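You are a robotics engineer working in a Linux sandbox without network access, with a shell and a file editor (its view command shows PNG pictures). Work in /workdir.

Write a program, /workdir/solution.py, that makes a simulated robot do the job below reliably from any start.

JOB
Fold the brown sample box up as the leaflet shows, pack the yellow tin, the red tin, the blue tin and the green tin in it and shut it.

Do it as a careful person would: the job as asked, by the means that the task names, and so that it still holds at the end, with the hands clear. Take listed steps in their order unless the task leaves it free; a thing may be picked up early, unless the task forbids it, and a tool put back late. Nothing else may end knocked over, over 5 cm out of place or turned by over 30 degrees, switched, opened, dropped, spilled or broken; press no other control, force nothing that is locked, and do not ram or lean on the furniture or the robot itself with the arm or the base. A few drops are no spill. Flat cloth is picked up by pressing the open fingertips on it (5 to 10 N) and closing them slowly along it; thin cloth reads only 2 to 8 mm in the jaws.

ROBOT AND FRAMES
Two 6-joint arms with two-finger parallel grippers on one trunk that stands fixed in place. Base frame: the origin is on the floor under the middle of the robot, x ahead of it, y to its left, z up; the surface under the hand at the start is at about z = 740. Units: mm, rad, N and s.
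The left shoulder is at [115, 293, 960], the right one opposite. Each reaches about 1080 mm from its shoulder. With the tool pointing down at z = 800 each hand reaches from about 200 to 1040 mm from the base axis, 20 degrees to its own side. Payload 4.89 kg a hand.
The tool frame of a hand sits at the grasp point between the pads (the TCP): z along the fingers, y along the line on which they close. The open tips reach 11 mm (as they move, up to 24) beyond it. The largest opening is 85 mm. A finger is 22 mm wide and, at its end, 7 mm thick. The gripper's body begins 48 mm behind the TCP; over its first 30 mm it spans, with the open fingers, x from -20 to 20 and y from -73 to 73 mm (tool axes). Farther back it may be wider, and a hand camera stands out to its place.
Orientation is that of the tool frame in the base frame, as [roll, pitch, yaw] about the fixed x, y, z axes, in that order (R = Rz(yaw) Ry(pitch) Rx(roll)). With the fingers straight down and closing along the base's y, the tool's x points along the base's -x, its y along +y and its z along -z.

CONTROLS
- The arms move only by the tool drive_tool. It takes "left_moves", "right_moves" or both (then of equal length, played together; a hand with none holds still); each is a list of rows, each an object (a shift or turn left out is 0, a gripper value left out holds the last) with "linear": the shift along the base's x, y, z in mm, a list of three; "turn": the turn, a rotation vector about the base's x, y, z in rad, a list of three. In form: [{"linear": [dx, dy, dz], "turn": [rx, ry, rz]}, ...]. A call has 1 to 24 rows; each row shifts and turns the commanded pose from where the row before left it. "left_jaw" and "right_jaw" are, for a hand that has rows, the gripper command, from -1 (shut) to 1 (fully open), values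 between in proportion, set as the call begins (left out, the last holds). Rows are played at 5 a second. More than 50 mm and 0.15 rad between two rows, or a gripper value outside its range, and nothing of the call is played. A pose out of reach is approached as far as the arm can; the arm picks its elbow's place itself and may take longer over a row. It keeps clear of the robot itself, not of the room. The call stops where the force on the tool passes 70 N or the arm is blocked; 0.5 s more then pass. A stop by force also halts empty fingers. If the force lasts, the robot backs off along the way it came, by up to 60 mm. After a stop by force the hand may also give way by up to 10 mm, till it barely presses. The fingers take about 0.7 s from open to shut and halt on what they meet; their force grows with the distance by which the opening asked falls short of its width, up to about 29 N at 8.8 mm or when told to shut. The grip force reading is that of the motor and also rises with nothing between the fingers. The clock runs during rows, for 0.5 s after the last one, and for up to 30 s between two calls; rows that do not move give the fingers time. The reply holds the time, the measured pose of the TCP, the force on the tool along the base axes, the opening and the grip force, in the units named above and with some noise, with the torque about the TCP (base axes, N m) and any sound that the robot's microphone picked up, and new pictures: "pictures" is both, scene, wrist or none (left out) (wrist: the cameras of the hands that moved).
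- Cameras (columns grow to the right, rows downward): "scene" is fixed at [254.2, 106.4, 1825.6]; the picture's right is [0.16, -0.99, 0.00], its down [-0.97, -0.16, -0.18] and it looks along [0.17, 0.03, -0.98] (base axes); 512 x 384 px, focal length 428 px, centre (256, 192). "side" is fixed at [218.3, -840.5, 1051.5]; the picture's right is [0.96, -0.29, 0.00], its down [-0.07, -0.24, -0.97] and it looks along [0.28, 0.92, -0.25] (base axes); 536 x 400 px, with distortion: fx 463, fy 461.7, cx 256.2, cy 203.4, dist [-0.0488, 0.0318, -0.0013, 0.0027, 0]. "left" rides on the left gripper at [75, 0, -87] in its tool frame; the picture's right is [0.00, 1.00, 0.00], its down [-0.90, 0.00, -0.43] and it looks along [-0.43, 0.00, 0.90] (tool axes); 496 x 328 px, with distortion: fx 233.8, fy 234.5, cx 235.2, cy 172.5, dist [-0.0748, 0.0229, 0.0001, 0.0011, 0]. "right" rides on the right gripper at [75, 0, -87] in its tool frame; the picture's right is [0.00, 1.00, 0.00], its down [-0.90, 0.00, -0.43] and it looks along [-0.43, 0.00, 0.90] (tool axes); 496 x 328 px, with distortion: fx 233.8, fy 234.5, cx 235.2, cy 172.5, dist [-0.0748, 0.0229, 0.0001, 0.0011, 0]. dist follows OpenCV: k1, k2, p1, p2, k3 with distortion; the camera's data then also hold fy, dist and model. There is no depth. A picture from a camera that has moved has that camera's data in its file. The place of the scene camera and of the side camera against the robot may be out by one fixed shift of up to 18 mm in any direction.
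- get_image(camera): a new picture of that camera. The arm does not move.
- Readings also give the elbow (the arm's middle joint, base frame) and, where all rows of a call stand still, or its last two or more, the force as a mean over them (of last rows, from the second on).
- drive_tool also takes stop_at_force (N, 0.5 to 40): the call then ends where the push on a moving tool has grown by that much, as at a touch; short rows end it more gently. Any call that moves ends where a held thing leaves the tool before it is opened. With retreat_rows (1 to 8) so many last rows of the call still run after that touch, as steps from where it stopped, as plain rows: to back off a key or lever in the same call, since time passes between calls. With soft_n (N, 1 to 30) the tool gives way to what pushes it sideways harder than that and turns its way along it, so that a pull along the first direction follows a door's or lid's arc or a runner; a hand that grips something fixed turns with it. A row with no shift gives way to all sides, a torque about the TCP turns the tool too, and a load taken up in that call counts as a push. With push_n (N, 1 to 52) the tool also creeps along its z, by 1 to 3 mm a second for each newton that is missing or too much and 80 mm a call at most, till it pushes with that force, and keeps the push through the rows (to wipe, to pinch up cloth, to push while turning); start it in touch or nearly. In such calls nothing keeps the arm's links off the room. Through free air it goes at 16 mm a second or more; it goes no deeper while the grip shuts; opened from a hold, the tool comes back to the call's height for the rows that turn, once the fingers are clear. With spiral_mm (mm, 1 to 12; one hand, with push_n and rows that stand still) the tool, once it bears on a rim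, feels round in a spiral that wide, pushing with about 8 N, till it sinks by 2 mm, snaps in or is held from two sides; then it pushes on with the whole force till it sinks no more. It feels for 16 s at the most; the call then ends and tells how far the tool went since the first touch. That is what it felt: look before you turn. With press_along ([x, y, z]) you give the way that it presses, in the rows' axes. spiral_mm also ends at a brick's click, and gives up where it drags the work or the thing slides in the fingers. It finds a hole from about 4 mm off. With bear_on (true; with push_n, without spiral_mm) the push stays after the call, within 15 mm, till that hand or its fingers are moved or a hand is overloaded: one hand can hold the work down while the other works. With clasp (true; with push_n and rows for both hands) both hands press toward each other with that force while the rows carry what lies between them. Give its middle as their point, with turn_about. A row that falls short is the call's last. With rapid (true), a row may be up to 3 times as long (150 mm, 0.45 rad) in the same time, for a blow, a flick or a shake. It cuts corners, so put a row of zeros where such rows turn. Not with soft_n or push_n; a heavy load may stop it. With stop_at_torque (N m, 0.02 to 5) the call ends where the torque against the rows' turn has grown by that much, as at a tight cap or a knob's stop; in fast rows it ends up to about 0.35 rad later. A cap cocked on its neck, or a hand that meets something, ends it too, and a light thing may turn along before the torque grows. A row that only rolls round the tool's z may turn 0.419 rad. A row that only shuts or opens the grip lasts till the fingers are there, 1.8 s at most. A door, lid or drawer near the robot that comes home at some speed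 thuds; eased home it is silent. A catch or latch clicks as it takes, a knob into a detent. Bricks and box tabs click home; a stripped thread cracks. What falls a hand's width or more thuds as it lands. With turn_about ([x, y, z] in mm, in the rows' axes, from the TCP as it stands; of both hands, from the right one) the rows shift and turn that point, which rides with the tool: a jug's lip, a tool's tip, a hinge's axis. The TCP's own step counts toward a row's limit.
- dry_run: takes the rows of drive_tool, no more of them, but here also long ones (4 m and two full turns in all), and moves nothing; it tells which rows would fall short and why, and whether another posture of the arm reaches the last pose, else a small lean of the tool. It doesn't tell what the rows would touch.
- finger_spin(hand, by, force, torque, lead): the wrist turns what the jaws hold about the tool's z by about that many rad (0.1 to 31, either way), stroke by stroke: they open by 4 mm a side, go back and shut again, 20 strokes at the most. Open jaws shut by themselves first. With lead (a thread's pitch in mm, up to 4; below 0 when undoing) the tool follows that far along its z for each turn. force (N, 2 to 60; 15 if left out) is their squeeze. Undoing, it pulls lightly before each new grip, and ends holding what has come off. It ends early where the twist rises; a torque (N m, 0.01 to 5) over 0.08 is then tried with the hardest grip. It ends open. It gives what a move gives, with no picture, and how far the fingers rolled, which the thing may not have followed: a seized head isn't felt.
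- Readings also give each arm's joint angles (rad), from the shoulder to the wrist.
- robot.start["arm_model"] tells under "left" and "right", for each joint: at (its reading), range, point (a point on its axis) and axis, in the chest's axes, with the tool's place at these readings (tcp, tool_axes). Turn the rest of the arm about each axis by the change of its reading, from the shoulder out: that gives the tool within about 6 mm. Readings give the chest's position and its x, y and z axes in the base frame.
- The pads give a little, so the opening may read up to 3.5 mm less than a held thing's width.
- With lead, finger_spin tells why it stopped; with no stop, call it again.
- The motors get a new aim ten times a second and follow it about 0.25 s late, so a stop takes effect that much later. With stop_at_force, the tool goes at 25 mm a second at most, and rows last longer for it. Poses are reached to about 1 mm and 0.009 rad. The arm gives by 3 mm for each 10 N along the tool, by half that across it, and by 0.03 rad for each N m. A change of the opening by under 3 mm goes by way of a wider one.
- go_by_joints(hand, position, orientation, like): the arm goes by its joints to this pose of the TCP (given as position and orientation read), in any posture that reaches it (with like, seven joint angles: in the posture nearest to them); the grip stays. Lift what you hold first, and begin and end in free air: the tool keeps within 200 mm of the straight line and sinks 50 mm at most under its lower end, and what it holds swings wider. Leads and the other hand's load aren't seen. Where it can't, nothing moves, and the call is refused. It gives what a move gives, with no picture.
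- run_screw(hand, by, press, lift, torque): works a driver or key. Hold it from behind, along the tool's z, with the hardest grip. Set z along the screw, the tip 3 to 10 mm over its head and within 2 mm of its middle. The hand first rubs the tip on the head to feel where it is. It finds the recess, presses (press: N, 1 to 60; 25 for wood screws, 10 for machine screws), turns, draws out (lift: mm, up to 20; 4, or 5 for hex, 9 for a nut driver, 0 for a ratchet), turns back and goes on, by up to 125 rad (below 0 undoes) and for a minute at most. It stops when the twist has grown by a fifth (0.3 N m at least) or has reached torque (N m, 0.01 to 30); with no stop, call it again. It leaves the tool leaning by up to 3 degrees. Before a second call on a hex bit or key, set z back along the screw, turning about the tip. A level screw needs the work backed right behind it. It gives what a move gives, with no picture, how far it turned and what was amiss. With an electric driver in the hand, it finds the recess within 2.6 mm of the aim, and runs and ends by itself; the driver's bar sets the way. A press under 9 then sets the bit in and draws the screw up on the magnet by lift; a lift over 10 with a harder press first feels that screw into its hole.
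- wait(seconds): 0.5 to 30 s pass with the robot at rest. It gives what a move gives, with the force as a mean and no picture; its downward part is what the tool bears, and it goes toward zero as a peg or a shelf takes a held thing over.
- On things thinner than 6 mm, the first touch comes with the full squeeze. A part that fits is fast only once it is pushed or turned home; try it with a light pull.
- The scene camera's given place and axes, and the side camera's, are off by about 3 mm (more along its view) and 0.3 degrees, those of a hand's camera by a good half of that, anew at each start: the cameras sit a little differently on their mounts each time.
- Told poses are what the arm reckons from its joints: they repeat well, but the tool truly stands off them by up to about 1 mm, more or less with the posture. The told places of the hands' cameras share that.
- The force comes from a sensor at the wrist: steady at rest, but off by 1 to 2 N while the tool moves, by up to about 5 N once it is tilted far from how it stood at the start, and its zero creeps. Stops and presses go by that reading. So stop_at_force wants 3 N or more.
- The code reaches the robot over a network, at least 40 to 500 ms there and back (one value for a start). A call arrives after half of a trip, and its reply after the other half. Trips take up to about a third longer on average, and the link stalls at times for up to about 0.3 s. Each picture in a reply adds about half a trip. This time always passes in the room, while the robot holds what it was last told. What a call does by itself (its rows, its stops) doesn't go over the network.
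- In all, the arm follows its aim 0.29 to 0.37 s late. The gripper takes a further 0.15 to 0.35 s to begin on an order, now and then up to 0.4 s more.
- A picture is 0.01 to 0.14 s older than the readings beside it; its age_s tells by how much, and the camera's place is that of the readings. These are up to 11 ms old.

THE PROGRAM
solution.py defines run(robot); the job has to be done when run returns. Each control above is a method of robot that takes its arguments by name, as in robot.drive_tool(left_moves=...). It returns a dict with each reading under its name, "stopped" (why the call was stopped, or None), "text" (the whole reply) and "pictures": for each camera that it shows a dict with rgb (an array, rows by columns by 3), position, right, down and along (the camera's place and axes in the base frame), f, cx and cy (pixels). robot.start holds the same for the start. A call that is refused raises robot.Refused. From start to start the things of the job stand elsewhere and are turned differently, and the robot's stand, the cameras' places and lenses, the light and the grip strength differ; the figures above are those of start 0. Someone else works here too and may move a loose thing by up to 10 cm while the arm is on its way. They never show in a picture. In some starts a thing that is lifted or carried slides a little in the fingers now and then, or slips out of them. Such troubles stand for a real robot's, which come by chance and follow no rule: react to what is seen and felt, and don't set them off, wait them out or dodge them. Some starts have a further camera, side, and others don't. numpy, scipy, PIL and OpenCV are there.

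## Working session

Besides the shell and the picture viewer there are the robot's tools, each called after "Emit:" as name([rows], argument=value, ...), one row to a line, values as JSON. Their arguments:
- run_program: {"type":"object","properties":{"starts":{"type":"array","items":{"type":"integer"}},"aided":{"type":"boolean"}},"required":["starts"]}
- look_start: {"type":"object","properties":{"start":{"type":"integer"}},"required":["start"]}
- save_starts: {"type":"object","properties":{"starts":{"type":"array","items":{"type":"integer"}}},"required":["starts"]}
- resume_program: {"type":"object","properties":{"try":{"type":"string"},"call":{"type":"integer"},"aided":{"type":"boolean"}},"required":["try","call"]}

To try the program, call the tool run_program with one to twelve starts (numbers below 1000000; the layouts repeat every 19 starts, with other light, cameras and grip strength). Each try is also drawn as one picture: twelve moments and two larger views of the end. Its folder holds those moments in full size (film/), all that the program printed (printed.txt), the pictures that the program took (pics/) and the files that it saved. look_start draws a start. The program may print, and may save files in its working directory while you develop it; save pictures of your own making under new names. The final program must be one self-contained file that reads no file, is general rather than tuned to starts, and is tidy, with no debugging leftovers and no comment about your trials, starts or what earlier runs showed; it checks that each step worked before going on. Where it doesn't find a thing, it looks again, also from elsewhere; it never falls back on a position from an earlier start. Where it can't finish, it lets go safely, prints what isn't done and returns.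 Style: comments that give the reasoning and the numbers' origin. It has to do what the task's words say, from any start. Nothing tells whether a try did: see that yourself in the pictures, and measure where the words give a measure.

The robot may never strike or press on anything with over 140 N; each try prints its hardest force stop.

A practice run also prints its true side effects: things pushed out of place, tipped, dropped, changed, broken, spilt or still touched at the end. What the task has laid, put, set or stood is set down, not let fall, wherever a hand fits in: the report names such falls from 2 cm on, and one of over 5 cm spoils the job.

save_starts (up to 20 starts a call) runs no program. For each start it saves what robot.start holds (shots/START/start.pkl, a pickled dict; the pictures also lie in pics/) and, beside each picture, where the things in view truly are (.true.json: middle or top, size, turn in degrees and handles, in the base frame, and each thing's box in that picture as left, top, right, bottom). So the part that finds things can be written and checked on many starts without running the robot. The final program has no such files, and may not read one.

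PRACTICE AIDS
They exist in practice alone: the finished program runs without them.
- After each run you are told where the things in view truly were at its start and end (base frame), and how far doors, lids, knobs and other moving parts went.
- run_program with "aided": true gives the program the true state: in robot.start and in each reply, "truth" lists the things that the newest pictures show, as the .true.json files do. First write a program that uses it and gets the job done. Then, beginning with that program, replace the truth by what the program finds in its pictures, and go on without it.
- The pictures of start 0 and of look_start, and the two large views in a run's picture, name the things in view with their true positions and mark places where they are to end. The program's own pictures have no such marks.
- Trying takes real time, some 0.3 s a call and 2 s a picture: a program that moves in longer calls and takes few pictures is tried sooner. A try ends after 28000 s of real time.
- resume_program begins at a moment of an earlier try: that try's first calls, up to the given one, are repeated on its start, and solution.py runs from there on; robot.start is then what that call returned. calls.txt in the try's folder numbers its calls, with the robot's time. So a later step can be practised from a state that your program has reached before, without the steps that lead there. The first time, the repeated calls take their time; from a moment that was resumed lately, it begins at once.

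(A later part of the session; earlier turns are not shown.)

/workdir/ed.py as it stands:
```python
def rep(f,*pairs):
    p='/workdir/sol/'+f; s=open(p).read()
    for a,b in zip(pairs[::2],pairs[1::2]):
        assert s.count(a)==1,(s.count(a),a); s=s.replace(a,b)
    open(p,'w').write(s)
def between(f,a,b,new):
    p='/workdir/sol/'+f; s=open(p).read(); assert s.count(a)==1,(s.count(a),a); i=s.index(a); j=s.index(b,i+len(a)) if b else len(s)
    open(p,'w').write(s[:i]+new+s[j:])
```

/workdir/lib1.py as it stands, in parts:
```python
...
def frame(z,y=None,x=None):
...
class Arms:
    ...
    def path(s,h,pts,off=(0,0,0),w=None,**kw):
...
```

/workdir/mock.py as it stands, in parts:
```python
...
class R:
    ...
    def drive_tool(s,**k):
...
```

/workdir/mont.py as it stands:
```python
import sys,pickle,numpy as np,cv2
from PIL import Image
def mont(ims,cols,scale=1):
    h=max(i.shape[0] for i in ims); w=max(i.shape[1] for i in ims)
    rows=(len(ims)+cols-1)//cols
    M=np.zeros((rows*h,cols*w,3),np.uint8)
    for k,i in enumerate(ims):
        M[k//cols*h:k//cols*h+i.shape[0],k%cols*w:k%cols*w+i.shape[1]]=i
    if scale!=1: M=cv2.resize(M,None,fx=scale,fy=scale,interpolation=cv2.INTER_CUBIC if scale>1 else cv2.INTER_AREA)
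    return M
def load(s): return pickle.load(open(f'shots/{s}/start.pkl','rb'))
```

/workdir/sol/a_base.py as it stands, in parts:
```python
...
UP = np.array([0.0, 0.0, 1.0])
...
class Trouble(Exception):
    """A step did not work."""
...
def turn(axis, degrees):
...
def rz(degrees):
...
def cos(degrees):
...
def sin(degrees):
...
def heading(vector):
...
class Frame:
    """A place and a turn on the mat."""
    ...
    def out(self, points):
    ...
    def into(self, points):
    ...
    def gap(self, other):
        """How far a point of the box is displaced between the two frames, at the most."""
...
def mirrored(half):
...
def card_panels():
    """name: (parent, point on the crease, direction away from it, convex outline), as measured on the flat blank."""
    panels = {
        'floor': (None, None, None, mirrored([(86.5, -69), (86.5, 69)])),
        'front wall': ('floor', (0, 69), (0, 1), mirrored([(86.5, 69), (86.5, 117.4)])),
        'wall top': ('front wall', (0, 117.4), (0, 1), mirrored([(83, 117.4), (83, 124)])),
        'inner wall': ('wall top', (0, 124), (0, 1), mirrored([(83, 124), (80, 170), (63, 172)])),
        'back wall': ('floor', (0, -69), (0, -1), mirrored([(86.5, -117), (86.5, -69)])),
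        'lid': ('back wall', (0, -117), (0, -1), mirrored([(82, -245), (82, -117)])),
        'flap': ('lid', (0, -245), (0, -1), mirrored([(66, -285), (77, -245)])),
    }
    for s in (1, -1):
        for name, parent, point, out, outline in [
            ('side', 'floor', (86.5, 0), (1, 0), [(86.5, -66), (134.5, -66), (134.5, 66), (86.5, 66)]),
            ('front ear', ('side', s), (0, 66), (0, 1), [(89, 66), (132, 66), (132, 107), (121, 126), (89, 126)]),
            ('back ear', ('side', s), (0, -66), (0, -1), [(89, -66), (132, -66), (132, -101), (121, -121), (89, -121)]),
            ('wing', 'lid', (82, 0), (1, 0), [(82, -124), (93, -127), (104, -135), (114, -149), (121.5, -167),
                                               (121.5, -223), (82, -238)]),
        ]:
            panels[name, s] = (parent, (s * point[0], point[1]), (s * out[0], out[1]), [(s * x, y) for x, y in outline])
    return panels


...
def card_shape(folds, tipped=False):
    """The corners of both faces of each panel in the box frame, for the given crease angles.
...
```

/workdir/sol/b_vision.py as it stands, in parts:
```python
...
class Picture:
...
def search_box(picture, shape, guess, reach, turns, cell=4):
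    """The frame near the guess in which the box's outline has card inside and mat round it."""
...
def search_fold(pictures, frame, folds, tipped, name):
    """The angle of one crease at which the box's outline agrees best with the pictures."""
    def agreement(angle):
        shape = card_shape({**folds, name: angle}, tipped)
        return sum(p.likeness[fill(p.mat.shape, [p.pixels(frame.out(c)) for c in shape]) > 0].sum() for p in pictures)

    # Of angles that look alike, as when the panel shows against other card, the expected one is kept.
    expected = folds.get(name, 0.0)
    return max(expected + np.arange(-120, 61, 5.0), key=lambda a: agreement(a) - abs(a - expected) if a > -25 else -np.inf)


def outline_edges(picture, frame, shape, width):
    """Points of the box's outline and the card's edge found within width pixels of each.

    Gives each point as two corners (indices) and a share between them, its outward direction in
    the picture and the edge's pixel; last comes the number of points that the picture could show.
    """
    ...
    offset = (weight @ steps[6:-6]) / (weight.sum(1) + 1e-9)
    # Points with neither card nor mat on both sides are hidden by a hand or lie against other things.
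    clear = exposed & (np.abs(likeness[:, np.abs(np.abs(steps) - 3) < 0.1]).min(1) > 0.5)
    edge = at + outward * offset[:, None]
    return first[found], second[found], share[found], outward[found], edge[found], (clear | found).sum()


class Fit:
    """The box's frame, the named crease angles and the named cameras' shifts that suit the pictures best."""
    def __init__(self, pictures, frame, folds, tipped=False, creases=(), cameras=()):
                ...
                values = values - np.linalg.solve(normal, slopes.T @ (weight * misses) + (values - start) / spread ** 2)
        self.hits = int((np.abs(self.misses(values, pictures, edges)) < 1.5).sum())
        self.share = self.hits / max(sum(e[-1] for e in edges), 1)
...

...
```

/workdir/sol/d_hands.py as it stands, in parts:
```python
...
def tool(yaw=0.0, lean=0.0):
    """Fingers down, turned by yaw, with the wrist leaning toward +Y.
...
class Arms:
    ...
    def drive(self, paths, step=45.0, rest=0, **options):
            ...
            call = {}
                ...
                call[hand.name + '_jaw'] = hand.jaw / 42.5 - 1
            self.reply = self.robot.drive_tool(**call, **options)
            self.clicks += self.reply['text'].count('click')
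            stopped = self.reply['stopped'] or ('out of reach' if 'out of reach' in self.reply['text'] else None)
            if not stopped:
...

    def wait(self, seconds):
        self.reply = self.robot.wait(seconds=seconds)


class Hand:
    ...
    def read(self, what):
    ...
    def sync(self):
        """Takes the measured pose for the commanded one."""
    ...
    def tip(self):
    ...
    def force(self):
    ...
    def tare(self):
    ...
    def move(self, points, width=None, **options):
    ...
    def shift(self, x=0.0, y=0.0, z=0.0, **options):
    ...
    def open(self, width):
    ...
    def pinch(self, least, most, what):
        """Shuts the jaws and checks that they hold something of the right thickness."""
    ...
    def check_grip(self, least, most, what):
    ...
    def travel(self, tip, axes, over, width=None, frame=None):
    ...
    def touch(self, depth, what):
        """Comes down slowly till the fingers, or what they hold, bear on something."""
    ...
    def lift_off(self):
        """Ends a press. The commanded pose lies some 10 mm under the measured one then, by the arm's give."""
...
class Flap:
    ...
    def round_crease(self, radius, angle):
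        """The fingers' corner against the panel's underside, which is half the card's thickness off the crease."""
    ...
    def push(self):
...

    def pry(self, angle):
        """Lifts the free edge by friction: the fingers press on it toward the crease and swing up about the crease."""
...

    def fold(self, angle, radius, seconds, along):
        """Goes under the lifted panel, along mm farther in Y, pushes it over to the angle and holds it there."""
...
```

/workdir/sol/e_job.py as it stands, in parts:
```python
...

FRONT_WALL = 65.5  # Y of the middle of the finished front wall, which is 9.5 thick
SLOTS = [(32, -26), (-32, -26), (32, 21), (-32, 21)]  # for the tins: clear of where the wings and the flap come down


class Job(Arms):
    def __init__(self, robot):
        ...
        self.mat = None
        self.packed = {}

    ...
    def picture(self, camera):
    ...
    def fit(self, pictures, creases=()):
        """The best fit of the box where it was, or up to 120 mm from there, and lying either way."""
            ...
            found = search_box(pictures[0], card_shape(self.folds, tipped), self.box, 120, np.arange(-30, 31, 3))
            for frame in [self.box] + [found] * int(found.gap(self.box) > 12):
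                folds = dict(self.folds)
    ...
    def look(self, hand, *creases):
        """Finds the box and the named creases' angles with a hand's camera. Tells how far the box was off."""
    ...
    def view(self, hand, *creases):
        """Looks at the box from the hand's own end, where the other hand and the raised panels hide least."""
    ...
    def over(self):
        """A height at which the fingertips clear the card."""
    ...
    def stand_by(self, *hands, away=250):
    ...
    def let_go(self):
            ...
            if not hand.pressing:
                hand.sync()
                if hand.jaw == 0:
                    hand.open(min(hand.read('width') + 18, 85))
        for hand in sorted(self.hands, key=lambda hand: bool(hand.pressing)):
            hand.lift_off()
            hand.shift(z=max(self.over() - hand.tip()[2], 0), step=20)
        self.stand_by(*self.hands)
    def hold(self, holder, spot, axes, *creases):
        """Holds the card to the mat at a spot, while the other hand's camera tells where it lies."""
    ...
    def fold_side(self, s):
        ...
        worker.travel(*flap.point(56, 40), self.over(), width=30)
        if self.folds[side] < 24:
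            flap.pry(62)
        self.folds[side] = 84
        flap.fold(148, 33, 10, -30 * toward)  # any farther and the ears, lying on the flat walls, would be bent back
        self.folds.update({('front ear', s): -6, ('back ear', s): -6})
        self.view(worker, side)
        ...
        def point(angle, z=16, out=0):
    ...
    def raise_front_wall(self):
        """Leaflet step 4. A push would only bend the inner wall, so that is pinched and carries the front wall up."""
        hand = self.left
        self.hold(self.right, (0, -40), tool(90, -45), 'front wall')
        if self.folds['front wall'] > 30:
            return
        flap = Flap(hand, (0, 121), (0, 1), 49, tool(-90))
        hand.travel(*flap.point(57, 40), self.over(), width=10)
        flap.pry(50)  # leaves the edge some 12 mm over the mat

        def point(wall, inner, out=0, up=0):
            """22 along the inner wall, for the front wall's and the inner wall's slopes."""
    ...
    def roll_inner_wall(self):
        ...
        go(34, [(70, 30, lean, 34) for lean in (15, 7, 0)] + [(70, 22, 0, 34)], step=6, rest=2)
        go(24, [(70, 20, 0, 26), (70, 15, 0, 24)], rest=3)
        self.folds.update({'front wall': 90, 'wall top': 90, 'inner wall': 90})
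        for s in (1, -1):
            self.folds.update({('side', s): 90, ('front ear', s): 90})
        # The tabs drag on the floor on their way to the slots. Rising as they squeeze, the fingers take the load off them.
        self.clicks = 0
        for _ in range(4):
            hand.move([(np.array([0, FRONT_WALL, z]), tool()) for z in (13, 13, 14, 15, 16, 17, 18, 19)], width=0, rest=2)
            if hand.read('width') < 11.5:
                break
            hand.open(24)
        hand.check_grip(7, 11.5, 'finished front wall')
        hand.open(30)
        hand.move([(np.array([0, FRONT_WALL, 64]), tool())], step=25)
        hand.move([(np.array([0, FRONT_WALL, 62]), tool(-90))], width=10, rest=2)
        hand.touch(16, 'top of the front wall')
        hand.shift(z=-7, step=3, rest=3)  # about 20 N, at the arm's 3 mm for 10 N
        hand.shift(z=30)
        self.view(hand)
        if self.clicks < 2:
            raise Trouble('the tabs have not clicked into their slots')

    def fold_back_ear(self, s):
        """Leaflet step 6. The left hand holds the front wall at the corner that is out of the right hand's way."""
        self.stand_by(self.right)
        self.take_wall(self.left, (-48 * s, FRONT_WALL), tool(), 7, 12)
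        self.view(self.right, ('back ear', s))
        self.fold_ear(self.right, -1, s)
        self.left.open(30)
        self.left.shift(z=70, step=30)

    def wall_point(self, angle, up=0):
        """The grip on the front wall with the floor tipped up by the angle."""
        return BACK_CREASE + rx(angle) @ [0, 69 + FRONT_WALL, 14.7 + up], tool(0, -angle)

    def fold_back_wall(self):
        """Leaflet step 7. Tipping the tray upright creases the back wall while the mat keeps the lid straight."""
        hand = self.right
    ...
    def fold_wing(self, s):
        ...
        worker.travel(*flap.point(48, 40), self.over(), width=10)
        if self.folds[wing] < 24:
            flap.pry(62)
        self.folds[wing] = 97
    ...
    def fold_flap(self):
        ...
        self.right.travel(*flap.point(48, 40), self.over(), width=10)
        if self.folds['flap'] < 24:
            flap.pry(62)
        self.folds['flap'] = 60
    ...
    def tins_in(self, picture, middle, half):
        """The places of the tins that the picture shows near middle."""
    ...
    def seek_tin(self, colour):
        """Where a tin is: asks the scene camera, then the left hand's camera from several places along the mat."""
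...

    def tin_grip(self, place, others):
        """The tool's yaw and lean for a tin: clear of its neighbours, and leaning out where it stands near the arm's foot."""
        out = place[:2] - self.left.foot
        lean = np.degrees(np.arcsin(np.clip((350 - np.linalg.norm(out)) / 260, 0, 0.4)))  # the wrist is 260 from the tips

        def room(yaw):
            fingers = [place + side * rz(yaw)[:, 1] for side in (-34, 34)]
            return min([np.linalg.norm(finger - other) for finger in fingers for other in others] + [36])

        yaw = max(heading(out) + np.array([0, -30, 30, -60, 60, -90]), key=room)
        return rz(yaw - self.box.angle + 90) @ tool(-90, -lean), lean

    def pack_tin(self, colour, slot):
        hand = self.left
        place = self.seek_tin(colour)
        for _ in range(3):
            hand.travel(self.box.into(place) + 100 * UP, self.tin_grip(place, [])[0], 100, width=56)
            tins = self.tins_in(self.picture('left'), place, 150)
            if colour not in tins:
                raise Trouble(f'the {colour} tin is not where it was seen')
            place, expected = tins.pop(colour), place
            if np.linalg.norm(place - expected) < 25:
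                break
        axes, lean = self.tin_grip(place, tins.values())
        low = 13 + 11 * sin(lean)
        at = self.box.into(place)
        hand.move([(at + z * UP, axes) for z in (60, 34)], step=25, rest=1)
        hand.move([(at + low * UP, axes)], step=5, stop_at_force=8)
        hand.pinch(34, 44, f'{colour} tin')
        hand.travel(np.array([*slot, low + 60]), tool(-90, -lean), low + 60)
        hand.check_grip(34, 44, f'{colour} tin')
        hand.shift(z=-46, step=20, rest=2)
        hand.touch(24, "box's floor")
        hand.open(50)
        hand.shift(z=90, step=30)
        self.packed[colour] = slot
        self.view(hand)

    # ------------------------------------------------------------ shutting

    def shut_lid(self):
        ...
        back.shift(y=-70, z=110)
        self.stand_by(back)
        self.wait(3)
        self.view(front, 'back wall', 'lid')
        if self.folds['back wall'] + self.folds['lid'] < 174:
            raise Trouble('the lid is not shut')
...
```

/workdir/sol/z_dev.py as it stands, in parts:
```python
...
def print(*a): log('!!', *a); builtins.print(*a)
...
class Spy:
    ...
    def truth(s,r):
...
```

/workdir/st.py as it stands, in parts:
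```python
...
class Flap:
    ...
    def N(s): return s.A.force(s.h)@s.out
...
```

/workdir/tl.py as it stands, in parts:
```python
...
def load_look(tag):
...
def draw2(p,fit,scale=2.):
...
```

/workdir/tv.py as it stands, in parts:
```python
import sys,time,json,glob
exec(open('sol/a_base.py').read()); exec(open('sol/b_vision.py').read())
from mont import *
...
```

```bash
cd /workdir && cat > p1.py <<'E'
from ed import *
rep('a_base.py',
"mirrored([(83, 124), (80, 170), (63, 172)])),","mirrored([(83, 124), (80, 170)])),",
"""            ('wing', 'lid',""","""            ('tab', 'inner wall', (0, 170), (0, 1), [(29, 170), (66, 170), (63, 173.5), (32, 173.5)]),
            ('wing', 'lid',""")
rep('b_vision.py',
"agreement(a) - abs(a - expected)","agreement(a) - 4 * abs(a - expected)",
"""    # Points with neither card nor mat on both sides are hidden by a hand or lie against other things.
    clear = exposed & (np.abs(likeness[:, np.abs(np.abs(steps) - 3) < 0.1]).min(1) > 0.5)
    edge = at + outward * offset[:, None]
    return first[found], second[found], share[found], outward[found], edge[found], (clear | found).sum()
""","""    # Mat inside the outline speaks against it. Card outside it says little, as wood has the same colour.
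    inside, outside = likeness[:, np.abs(np.abs(steps) - 3) < 0.1].T
    counts = exposed * np.maximum(found | (inside < -0.5), 0.25 * (np.minimum(inside, outside) > 0.5))
    edge = at + outward * offset[:, None]
    return first[found], second[found], share[found], outward[found], edge[found], counts.sum()
""",
"last comes the number of points that the picture could show.","last comes the number of points that the picture can judge.",
"edges)) < 1.5).sum())","edges)) < 2).sum())")
E
python p1.py; cat > tl3.py <<'E'
from tl import *
import random
rows=[]
for f in sorted(glob.glob('runs/031_start*/look*.pkl')):
    st=f.split('start')[1].split('/')[0]; c=int(f[-7:-4]); d=load_look('31_%s:%d'%(st,c))
    if c<20 or len(d['P'])>1 or (st=='7') : continue
    if st=='0' and c>330 or st=='1' and c>155 or st=='15' and c>150: continue
    folds={k:(-3 if isinstance(k,tuple) and 'ear' in k[0] and v==-6 else v) for k,v in d['folds'].items()}
    b=Frame(*d['box']); fit=Fit(d['P'],b,folds,d['tipped'],d['creases'])
    w=[]
    for dx,dy,da in((25,0,0),(0,25,0),(0,-40,0),(20,-20,15),(-60,30,-10)):
        g=Fit(d['P'],Frame(*b.out([dx,dy,0])[:2],b.angle+da),folds,d['tipped'],d['creases'])
        if g.frame.gap(fit.frame)>6: w.append((round(g.share,2),g.hits,round(g.frame.gap(fit.frame)),bool(g.good)))
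    rows.append((round(fit.share,2),fit.hits,st,c,max(w) if w else (0,)))
for r in sorted(rows)[:10]: print(r)
print()
for r in sorted(rows,key=lambda r:r[-1])[-14:]: print(r)
print(len(rows))
E
python tl3.py
```

```text
(np.float64(0.87), 117, '0', 252, (np.float64(0.15), 17, 78, False))
(np.float64(0.88), 115, '2', 99, (np.float64(0.7), 48, 37, False))
(np.float64(0.88), 117, '2', 83, (np.float64(0.72), 49, 37, False))
(np.float64(0.89), 122, '0', 248, (np.float64(0.14), 16, 77, False))
(np.float64(0.91), 104, '17', 43, (np.float64(0.64), 58, 27, False))
(np.float64(0.91), 108, '17', 73, (np.float64(0.65), 58, 29, False))
(np.float64(0.91), 115, '17', 59, (np.float64(0.65), 71, 8, False))
(np.float64(0.91), 117, '0', 269, (np.float64(0.16), 19, 35, False))
(np.float64(0.92), 120, '17', 27, (np.float64(0.55), 50, 15, False))
(np.float64(0.92), 137, '17', 23, (np.float64(0.19), 12, 63, False))

(np.float64(1.0), 150, '15', 61, (np.float64(0.71), 53, 31, False))
(np.float64(0.99), 178, '0', 195, (np.float64(0.71), 77, 42, False))
(np.float64(0.99), 136, '15', 43, (np.float64(0.71), 82, 23, False))
(np.float64(0.88), 117, '2', 83, (np.float64(0.72), 49, 37, False))
(np.float64(0.96), 130, '2', 49, (np.float64(0.72), 50, 39, False))
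(np.float64(1.0), 154, '0', 184, (np.float64(0.73), 68, 34, False))
(np.float64(1.0), 118, '0', 214, (np.float64(0.75), 46, 61, False))
(np.float64(1.0), 168, '0', 191, (np.float64(0.75), 77, 26, False))
(np.float64(1.0), 149, '15', 106, (np.float64(0.75), 82, 10, True))
(np.float64(0.95), 155, '15', 56, (np.float64(0.75), 95, 39, False))
(np.float64(1.0), 146, '0', 131, (np.float64(0.79), 85, 6, True))
(np.float64(0.98), 150, '15', 116, (np.float64(0.79), 92, 11, True))
(np.float64(0.98), 133, '0', 111, (np.float64(0.8), 102, 7, False))
(np.float64(0.96), 165, '15', 49, (np.float64(0.83), 98, 32, False))
73
```

```bash
cd /workdir && grep -n "'tab'" sol/a_base.py && grep -n "4 \* abs\|counts\|< 2).sum\|self.good" sol/b_vision.py && cat mock.py | head -60 && ls /tmp/bash_jobs.* | tail -2
```

```text
103:            ('tab', 'inner wall', (0, 170), (0, 1), [(29, 170), (66, 170), (63, 173.5), (32, 173.5)]),
86:    return max(expected + np.arange(-120, 61, 5.0), key=lambda a: agreement(a) - 4 * abs(a - expected) if a > -25 else -np.inf)
126:    counts = exposed * np.maximum(found | (inside < -0.5), 0.25 * (np.minimum(inside, outside) > 0.5))
128:    return first[found], second[found], share[found], outward[found], edge[found], counts.sum()
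152:        self.hits = int((np.abs(self.misses(values, pictures, edges)) < 2).sum())
156:        self.good = self.hits > 40 and self.share > 0.7 and doubt[:2].max() < 1.0
# kinematic smoke test: no physics, vision stubbed; checks rows, reach ring and joint 6
import sys,os,inspect
from mont import load
import tv
os.makedirs('/tmp/mk',exist_ok=True)
src=''.join(open('/workdir/sol/'+f).read() for f in sorted(os.listdir('/workdir/sol')) if f[0] in'abcde')
exec(compile(src,'solution.py','exec'))
class R:
    class Refused(Exception): pass
    def __init__(s,st): s.start=st; s.r=dict(st); s.t=0; s.n=0; s.pics=0; s.worst={}; s.q6={}; s.name=''
    def drive_tool(s,**k):
        r=s.r=dict(s.r); r['stopped']=None; r['text']='click'; s.n+=1; fn=[f.function for f in inspect.stack(0)]
        for h in s.job.hands:
            rows=k.get(h.name+'_moves')
            if not rows: continue
            assert 1<=len(rows)<=24 and -1<=k[h.name+'_jaw']<=1
            p=np.array(r[h.name+'_position'],float); M=Rotation.from_euler('xyz',r[h.name+'_orientation'])
            for row in rows:
                assert np.linalg.norm(row['linear'])<=50 and np.linalg.norm(row['turn'])<=.15,row
                p=p+row['linear']; M=Rotation.from_rotvec(row['turn'])*M
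                if 'stop_at_force' in k and p[2]<740+tip_reach(h.width)+.5: break
                A=M.as_matrix(); w=p-236*A[:,2]; m=h.reach(w)
                ac=np.cross(-UP,A[:,2]); ln=ac/max(np.linalg.norm(ac),1e-9)*np.arccos(np.clip(-A[2,2],-1,1)); yaw=heading((Rotation.from_rotvec(-ln).as_matrix()@A@DOWN)[:,0])
                q=s.q6[h.name]=wrap(yaw-h.mid_yaw(w),s.q6.get(h.name,0))
                if m<-8: key=(s.name,h.name[0],'r'); s.worst[key]=max(s.worst.get(key,0),round(-m)); 
                if abs(q)>171: s.worst[(s.name,h.name[0],'q6')]=round(q)
            r[h.name+'_position']=p.tolist(); r[h.name+'_orientation']=M.as_euler('xyz').tolist()
            w=(k[h.name+'_jaw']+1)*42.5
            r[h.name+'_width']=w if w>0 else 40 if 'pack_tin' in fn else 9.5 if s.job.folds['inner wall']>80 and 'fold_ear' not in fn else 3
            if 'bear_on' in k: r[h.name+'_still pressing with']=30
        s.t+=len(rows or k['left_moves'])*.2+.9
        if 'stop_at_force' in k: r['stopped']='the force changed by as much'
        return r
    def wait(s,seconds): s.t+=seconds; return s.r
    def get_image(s,camera): s.pics+=1; return s.start
def main(n):
    st=load(n); T=tv.truth(n); b=T['brown sample box']; r=R(st); job=Job(r); r.job=job
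    true=Frame(*b['centre'][:2],b['yaw']+180)
    def survey():
        job.box=true; job.search_=None
        job.mat=Mat([Picture(st['pictures'][c],c) for c in('scene','left','right')],true,card_shape({}))
    job.survey=survey; job.look=lambda *a:(job.picture('left'),0)[1]; job.picture=lambda c:r.get_image(c)
    job.tins_in=lambda *a:{c:np.array([*T[c+' tin']['centre'][:2],740]) for c in TIN_HUES}
    Flap.push=lambda s:10; Hand.force=lambda s:np.array([5,5,5.]); o=''
    for name,step in job.steps():
        r.name=name.replace('fold the ',''); step()
        if 'room' in name: S=FRONT_STAGE if 'front' in name else BACK_STAGE; o+=' -> (%.0f %.0f %.0f) m%.0f'%(job.box.x,job.box.y,job.box.angle,S.margin(job,job.box.origin[:2],job.box.angle))
        if name=='find the blank': o='%d (%.0f %.0f %.0f) first %d'%(n,true.x,true.y,true.angle,job.first_side())
    print(o,'t%.0f calls %d pics %d'%(r.t,r.n,r.pics),r.worst)
for n in map(int,sys.argv[1:] or range(19)): main(n)
9493034777a2
```

```bash
cd /workdir && cat > tl4.py <<'E'
from tl import *
# the survey of start 7 with the new share: the four close pictures
import os
fs=sorted(glob.glob('runs/031_start7/pics/*.png')); print([os.path.basename(f) for f in fs][:14])
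d=load_look('31_7:18'); f=Fit(d['P'],Frame(*d['box']),d['folds']); print(f.hits,f.share,f.good,f.frame.x,f.frame.y,f.frame.angle)
g=search_box(d['P'][0],card_shape({}),Frame(*d['box']),120,np.arange(-30,31,3)); f=Fit(d['P'],g,{}); print(f.hits,f.share,f.good,f.frame.x,f.frame.y,f.frame.angle)
print(truth(7)['brown sample box']['centre'],truth(7)['brown sample box']['yaw'])
Image.fromarray(draw2(d['P'][0],f,2)).save('v/a.png')
E
python tl4.py
```

```text
['000_left.png', '000_right.png', '000_scene.png', '000_side.png', '002_scene.png', '003_left.png', '004_right.png', '007_left.png', '011_left.png', '017_right.png', '021_right.png', '030_scene.png', '031_left.png', '032_right.png']
90 0.718562874251497 True 416.5114607852143 -209.47910530859704 -27.74808650211824
103 0.7969052224371374 True 418.26030491939315 -206.19245482257543 -27.680050768462593
[417.0, -208.0, 741.0] 152.0
```

View /workdir/v/a.png

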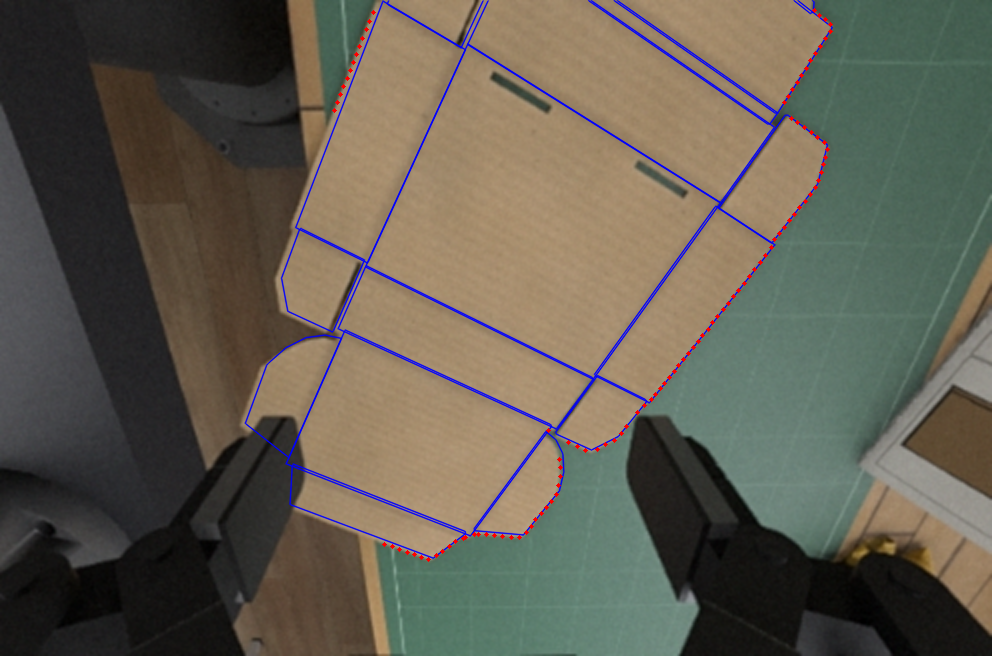

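```bash
cd /workdir && cat > p2.py <<'E'
from ed import *
rep('b_vision.py',"self.share > 0.7 and","self.share > 0.75 and")
between('d_hands.py',"    def pry(self, angle):","    def fold(self, angle, radius",'''    def pry(self, start, angle):
        """Lifts the free edge from the start angle by friction: the fingers press on it toward the crease and swing up."""
        hand = self.hand
        start = start if start > 6 else 0
        hand.move([self.point(self.length + 8, z) for z in (12, 6, 4)], step=25, rest=2)
        hand.tare()
        if not hand.shift(z=-8, step=0.6, stop_at_force=3):
            raise Trouble('no mat beside the edge to be lifted')
        self.crease[2] = hand.tip()[2]
        if self.crease[2] > 2.2:
            raise Trouble('the fingers came down on the card, not beside it')
        hand.shift(z=1)
        # The tips skim 0.3 over the mat: pressed on it they would stick. A fresh crease takes 4 N at the edge,
        # and the fingers' friction is about 0.5, so they must press with over 8 N. The arm gives 0.4 mm a newton.
        edge = self.length * cos(start)
        u = edge - 3
        hand.move([self.point(self.length + 4, 0.3), self.point(u, 0.3)], step=3, rest=2)
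        while self.push() < 10.5:
            u -= max(0.8, (12 - self.push()) / 2.5)
            if u < edge - 15:
                raise Trouble('the edge to be lifted is not there')
            hand.move([self.point(u, 0.3)], rest=2)
        edge = (hand.tip() - self.crease) @ self.out - 11
        radius, self.length = min(u, edge - 4.5) / cos(start), edge / cos(start)

        def swing(angles):
            hand.move([(tip - radius * sin(start) * UP, axes) for tip, axes in (self.round_crease(radius, a) for a in angles)], rest=2)
            return np.linalg.norm(hand.force()) > 2.5

        reached = start + 28
        lifted = swing(start + np.array([2, 6, 12, 20, 28]))
        if lifted and angle > reached + 8:
            lifted, reached = swing(np.linspace(reached + 8, angle, 4)), angle
        clear = self.length + 6
        hand.move([self.point(clear * cos(a), clear * sin(a)) for a in np.linspace(reached, 10, 4)] + [self.point(clear, 3)], step=15)
        if not lifted:
            raise Trouble('the edge slipped off the fingers')

''')
rep('e_job.py',
"""            for frame in [self.box] + [found] * int(found.gap(self.box) > 12):""","""            for frame in (self.box, found):""",
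"""        if self.folds[side] < 24:
            flap.pry(62)""","""        if self.folds[side] < 24:
            flap.pry(self.folds[side], 62)""",
"('front ear', s): -6, ('back ear', s): -6","('front ear', s): -3, ('back ear', s): -3",
"flap.pry(50)  #","flap.pry(self.folds['inner wall'], 50)  #",
"""self.hold(self.right, (0, -40), tool(90, -45), 'front wall')""","""self.hold(self.right, (0, -40), tool(90, -45), 'front wall')""",
"""        if self.folds[wing] < 24:
            flap.pry(62)""","""        if self.folds[wing] < 24:
            flap.pry(self.folds[wing], 62)""",
"""        if self.folds['flap'] < 24:
            flap.pry(62)""","""        if self.folds['flap'] < 24:
            flap.pry(self.folds['flap'], 62)""")
between('e_job.py',"        go(24, [(70, 20, 0, 26), (70, 15, 0, 24)], rest=3)","    def fold_back_ear",'''        go(24, [(70, 20, 0, 26), (70, 15, 0, 24)], rest=3)
        self.folds.update({'front wall': 47, 'wall top': 35, 'inner wall': 62})  # where it springs to if it does not latch
        # The tabs drag on the floor on their way to the slots. Rising as they squeeze, the fingers take the load off them.
        for _ in range(4):
            hand.move([(np.array([0, FRONT_WALL, z]), tool()) for z in (13, 13, 14, 15, 16, 17, 18, 19)], width=0, rest=2)
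            if hand.read('width') < 11.5:
                break
            hand.open(24)
        hand.check_grip(7, 11.5, 'doubled front wall')
        if self.clicks < 2:
            self.latch_tabs()
        self.folds.update({'front wall': 90, 'wall top': 85, 'inner wall': 95})
        for s in (1, -1):
            self.folds.update({('side', s): 90, ('front ear', s): 90})
        hand.open(30)
        hand.shift(z=60, step=25)
        self.view(hand)

    def latch_tabs(self):
        """While the left hand keeps the tabs over their slots, with a grip that lets them slide, the right presses on the wall's top."""
        presser = self.right
        self.left.jaw = 5.0
        self.left.move([(np.array([0, FRONT_WALL, 15]), tool())], rest=2)
        presser.lift_off()
        aside = turn([0, 1, 0], 40) @ tool(180)
        presser.travel(np.array([110, -40, 90]), aside, 90, width=0)
        presser.move([(np.array([x, y, z]), aside) for x, y, z in ((100, 64, 90), (58, 64, 72))], step=30, rest=1)
        presser.touch(24, 'top of the front wall')
        presser.shift(z=-4, step=2, rest=2)
        while self.clicks < 2 and presser.force()[2] < 35 and presser.tip()[2] > 45:
            presser.shift(z=-2, rest=2)
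        presser.move([(np.array([x, y, 90]), aside) for x, y in ((70, 64), (110, 40), (110, -60))], step=30)
        self.stand_by(presser)
        if self.clicks < 2:
            raise Trouble('the tabs have not clicked into their slots')

''')
rep('e_job.py','''        hand = self.left
        self.hold(self.right, (0, -40), tool(90, -45))

        def go(''','''        hand = self.left
        self.hold(self.right, (0, -40), tool(90, -45), 'front wall', 'inner wall')
        self.clicks = 0

        def go(''')
E
python p2.py && grep -n "def pack_tin" -A32 sol/e_job.py | head -5; grep -n "def shut" -A45 st.py | head -70
```

```text
475:    def pack_tin(self, colour, slot):
476-        hand = self.left
477-        place = self.seek_tin(colour)
478-        for _ in range(3):
479-            hand.travel(self.box.into(place) + 100 * UP, self.tin_grip(place, [])[0], 100, width=56)
141:def shut(A):
142-    RF=RX(-45)@RZ(-90)@DOWN
143-    hold(A,F,0,65.5-7.8,RF,w=60,n=22,z=66)
144-    H=np.array([0,-69,49.3]); C=np.array([0,-69,1.3])
145-    def Up(U,b): return A.tcp(B,U,RX(90-b)@DOWN,85,(0,42.5,0))
146-    def Lo(b,zl=29): return A.tcp(B,[0,-70.3,zl],RX(90-b)@DOWN,85,(0,-42.5,0))
147-    bw=lambda a,r: C+RX(-a)@[0,-r,-1.3]
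148-    ld=lambda f,s: H+RX(f)@[0,s,1.3]
149-    A.play({B:[Up([0,-260,170],35),Up([0,-240,95],35)]},w={B:85})
150-    A.play({B:[Up(bw(a,r),35) for a,r in((30,165),(37,160),(45,155),(55,148),(65,140),(75,132),(85,124),(90,119))]},step=12,hold=2,tag='bw up'); A.look('side')
151-    A.play({B:[Up(ld(f,70),35) for f in range(84,44,-6)]+[Lo(35),Lo(40)]},step=10,hold=2,tag='lid 38'); A.look('side')
152-    A.by(F,[0,12,16],step=10,hold=1); A.sync(F); A.go(F,[0,115,62],RF)
153-    A.play({B:[Lo(b) for b in (44,48,51)]},hold=2,tag='lid 25'); A.look('side')
154-    def Fc(y,z): return A.tcp(F,[0,y,z],RF,60,(11,0,0))
155-    A.play({F:[Fc(100,100),Fc(70,92),Fc(58,80),Fc(51,70)]},step=8,hold=2,tag='tuck'); A.look('side')
156-    A.play({B:[Lo(b) for b in (54,57,60,63)],F:[Fc(51,69),Fc(51,68),Fc(53,68),Fc(56,68)]},hold=2,tag='lid 13'); A.look('side')
157-    A.play({F:[Fc(110,90)]})
158-    A.play({B:[Lo(b) for b in (66,69,72,75,77)]},hold=3,tag='lid 0'); A.look('side')
159-    A.go(F,[0,40,80],RF); A.go(F,[0,40,66],RF,hold=2); A.tare(F); A.by(F,[0,0,-16],stop_at_force=12,tag='press'); A.look('side')
160-    A.by(B,[0,-40,60]); A.look('side'); A.by(F,[0,0,20],step=5); A.by(F,[0,40,80]); A.look('side'); A.last=A.r.wait(seconds=10); A.look('side')
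```

```bash
cd /workdir && cat > p3.py <<'E'
from ed import *
rep('d_hands.py',
"""        self.clicks = 0
""","""        self.clicks = 0  # heard so far; only the inner wall's two tabs click
""",
"""            self.reply = self.robot.drive_tool(**call, **options)
            self.clicks += self.reply['text'].count('click')
""","""            self.note(self.robot.drive_tool(**call, **options))
""",
"""        self.reply = self.robot.wait(seconds=seconds)
""","""        self.note(self.robot.wait(seconds=seconds))

    def note(self, reply):
        self.reply = reply
        self.clicks += reply['text'].count('click')
""")
rep('e_job.py',
"""        aside = turn([0, 1, 0], 40) @ tool(180)
        presser.travel(np.array([110, -40, 90]), aside, 90, width=0)
        presser.move([(np.array([x, y, z]), aside) for x, y, z in ((100, 64, 90), (58, 64, 72))], step=30, rest=1)
""","""        presser.move([(np.array([0, -80, 90]), tool(90, -45))], width=0)
        presser.move([(np.array(tip), FROM_AFAR) for tip in ((110, -40, 90), (100, 64, 90), (56, 64, 76))], step=30, rest=1)
""",
"presser.tip()[2] > 45:","presser.tip()[2] > 49:",
"""        presser.move([(np.array([x, y, 90]), aside) for x, y in ((70, 64), (110, 40), (110, -60))], step=30)
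""","""        presser.move([(np.array([x, y, 90]), FROM_AFAR) for x, y in ((70, 64), (110, 40), (110, -80))], step=30)
""",
"FRONT_WALL = 65.5 ","FROM_AFAR = turn([0, 1, 0], 45) @ tool(90)  # the right hand's wrist leans out over the far side\nFRONT_WALL = 65.5 ",
"""        self.hold(self.right, (0, -40), tool(90, -45), 'front wall', 'inner wall')
        self.clicks = 0
""","""        self.hold(self.right, (0, -40), tool(90, -45), 'front wall', 'inner wall')
""",
"""                hand.sync()
                if hand.jaw == 0:
                    hand.open(min(hand.read('width') + 18, 85))
""","""                hand.sync()
                if hand.jaw == 0 and hand.read('width') > TIN_GRIP[0]:  # a tin is set down first
                    hand.shift(z=8 - hand.tip()[2], step=4, stop_at_force=6)
                if hand.jaw < 8:
                    hand.open(min(hand.read('width') + 14, 85))
""",
"SLOTS = [(32, -26), (-32, -26), (32, 21), (-32, 21)]  # for the tins: clear of where the wings and the flap come down",
"""SLOTS = [(32, -26), (-32, -26), (32, 21), (-32, 21)]  # for the tins: clear of where the wings and the flap come down
TIN_GRIP = 34, 44  # what the jaws read on a tin, which is 40 across""",
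"""        for _ in range(3):
            try:
                step()""","""        for _ in range(4):
            try:
                step()""",
"""        self.stand_by(back)
        self.wait(3)
        self.view(front, 'back wall', 'lid')
""","""        self.stand_by(front)
        back.travel(np.array([150, 55, 130]), FROM_AFAR, 150)  # from the side, a gaping lid shows against the mat
        self.look(back, 'back wall', 'lid')
""")
between('e_job.py',"    def tin_grip(","    # ------------------------------------------------------------ shutting",'''    def tin_grip(self, place, others):
        """The tool's axes and lean for a tin: clear of other tins and the tray's walls, and leaning out near the arm's foot."""
        out = place[:2] - self.left.foot
        lean = np.degrees(np.arcsin(np.clip((350 - np.linalg.norm(out)) / 260, 0, 0.4)))  # the wrist is 260 from the tips

        def room(yaw):
            """Up to the 16 that a finger needs round its middle."""
            fingers = [place + side * rz(yaw)[:, 1] for side in (-34, 34)]
            return min([np.linalg.norm(finger - other) - 20 for finger in fingers for other in others]
                       + [abs(max(np.abs(self.box.into(finger)[:2]) - [86, 65])) - 3 for finger in fingers] + [16])

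        yaw = max(heading(out) + np.array([0, -15, 15, -30, 30, -45, 45, -60, 60, -75, 75, -90]), key=room)
        return rz(yaw - self.box.angle + 90) @ tool(-90, -lean), lean

    def take_tin(self, colour):
        """Grips a tin. Gives the fingertips' height and the tool's lean."""
        hand = self.left
        place = self.seek_tin(colour)
        for _ in range(3):
            hand.travel(self.box.into(place) + 100 * UP, self.tin_grip(place, [])[0], self.over(), width=56)
            tins = self.tins_in(self.picture('left'), place, 150)
            if colour not in tins:
                raise Trouble(f'the {colour} tin is not where it was seen')
            place, expected = tins.pop(colour), place
            if np.linalg.norm(place - expected) < 25:
                break
        axes, lean = self.tin_grip(place, tins.values())
        low = 11 + 11 * sin(lean)
        at = self.box.into(place)
        hand.move([(at + z * UP, axes) for z in (66, 34)], step=25, rest=1)
        if hand.move([(at + low * UP, axes)], step=5, stop_at_force=8) and hand.tip()[2] > low + 5:
            raise Trouble(f'the fingers came down on something beside the {colour} tin')
        hand.pinch(*TIN_GRIP, f'{colour} tin')
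        return low, lean

    def pack_tin(self, colour, slot):
        hand = self.left
        if colour not in self.packed:
            low, lean = self.take_tin(colour)
            hand.travel(np.array([*slot, low + 58]), tool(-90, -lean), low + 58)  # the tin's bottom clears the walls by 10
            hand.shift(z=-44, step=20, rest=2)
            hand.check_grip(*TIN_GRIP, f'{colour} tin')
            hand.touch(24, "box's floor")
            hand.check_grip(*TIN_GRIP, f'{colour} tin')
            self.packed.add(colour)
            hand.open(50)
            hand.shift(z=90, step=30)
        self.view(hand)
        place = self.tins_in(self.picture('left'), self.box.origin, 130).get(colour)
        if place is None or np.abs(self.box.into(place)[:2] - slot).max() > 12:
            self.packed.remove(colour)
            raise Trouble(f'the {colour} tin does not stand in its place in the box')

''')
rep('e_job.py',"self.packed = {}","self.packed = set()")
E
python p3.py && sed -i "s/r\[h.name+'_width'\]=w if w>0 else 40 if 'pack_tin' in fn else 9.5 if s.job.folds\['inner wall'\]>80/r[h.name+'_width']=w if w>0 else 40 if 'pack_tin' in fn else 9.5 if s.job.folds['inner wall']>50/; s/r\['text'\]='click'; s.n+=1; fn=\(.*\)$/s.n+=1; fn=\1; r['text']='click' if 'latch_tabs' in fn and 'touch' in fn or s.job.clicks==1 else ''/; s/job.tins_in=lambda \*a:{c:np.array(\[\*T\[c+' tin'\]\['centre'\]\[:2\],740\]) for c in TIN_HUES}/job.tins_in=lambda *a:{c:job.box.out([*sl,0]) if c in job.packed else np.array([*T[c+' tin']['centre'][:2],740]) for c,sl in zip(TIN_HUES,SLOTS)}/; s/Flap.push=lambda s:10/Flap.push=lambda s:12/" mock.py && python mock.py 2>&1 | tail -22
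```

```text
0 (468 -100 -7) first 1 -> (468 -100 -7) m25 -> (460 -90 5) m25 t708 calls 270 pics 49 {}
1 (547 -184 -31) first -1 -> (510 -255 10) m20 -> (495 -140 5) m26 t729 calls 278 pics 51 {}
2 (352 -148 146) first -1 -> (400 -150 5) m25 -> (390 -50 5) m25 t732 calls 277 pics 51 {('first side up', 'r', 'r'): 13, ('make room for the front', 'r', 'r'): 25}
3 (570 -190 9) first -1 -> (550 -190 -10) m18 -> (525 -125 5) m25 t730 calls 278 pics 51 {}
4 (498 -213 33) first 1 -> (525 -210 10) m20 -> (505 -65 5) m25 t736 calls 278 pics 51 {('shut the lid', 'r', 'r'): 10}
5 (555 -56 15) first -1 -> (525 -80 10) m25 -> (515 -75 5) m25 t731 calls 278 pics 51 {('shut the lid', 'r', 'r'): 14}
6 (482 -109 -19) first 1 -> (495 -135 10) m25 -> (490 -80 10) m25 t724 calls 278 pics 51 {}
7 (417 -208 -28) first 1 -> (485 -210 -10) m25 -> (465 -140 10) m27 t730 calls 278 pics 51 {}
8 (425 -185 -4) first 1 -> (505 -185 -10) m25 -> (485 -145 5) m26 t728 calls 278 pics 51 {}
9 (501 -57 7) first -1 -> (470 -80 -10) m25 -> (455 -35 5) m25 t718 calls 276 pics 51 {}
10 (425 -120 32) first 1 -> (445 -120 -5) m25 -> (445 -80 5) m25 t727 calls 278 pics 51 {}
11 (557 -168 4) first 1 -> (557 -168 4) m20 -> (530 -120 5) m25 t712 calls 270 pics 49 {}
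12 (352 -167 -4) first 1 -> (430 -200 10) m10 -> (415 -95 5) m15 t724 calls 278 pics 51 {}
13 (496 -197 16) first 1 -> (515 -215 10) m25 -> (495 -140 5) m26 t733 calls 278 pics 51 {}
14 (391 -167 -21) first 1 -> (405 -165 5) m25 -> (400 -60 5) m25 t714 calls 276 pics 51 {}
15 (391 -80 29) first 1 -> (405 -80 0) m25 -> (405 -40 5) m25 t720 calls 276 pics 51 {}
16 (518 -197 23) first 1 -> (545 -200 10) m25 -> (525 -125 5) m25 t735 calls 278 pics 51 {}
17 (489 -264 -16) first 1 -> (555 -205 10) m25 -> (530 -120 5) m25 t731 calls 278 pics 51 {}
18 (437 -200 -3) first 1 -> (510 -220 5) m25 -> (500 -105 5) m26 t727 calls 278 pics 51 {}
```

```bash
cd /workdir
./mk dev 99 0; nproc
```

```text
1305 solution.py
2
```

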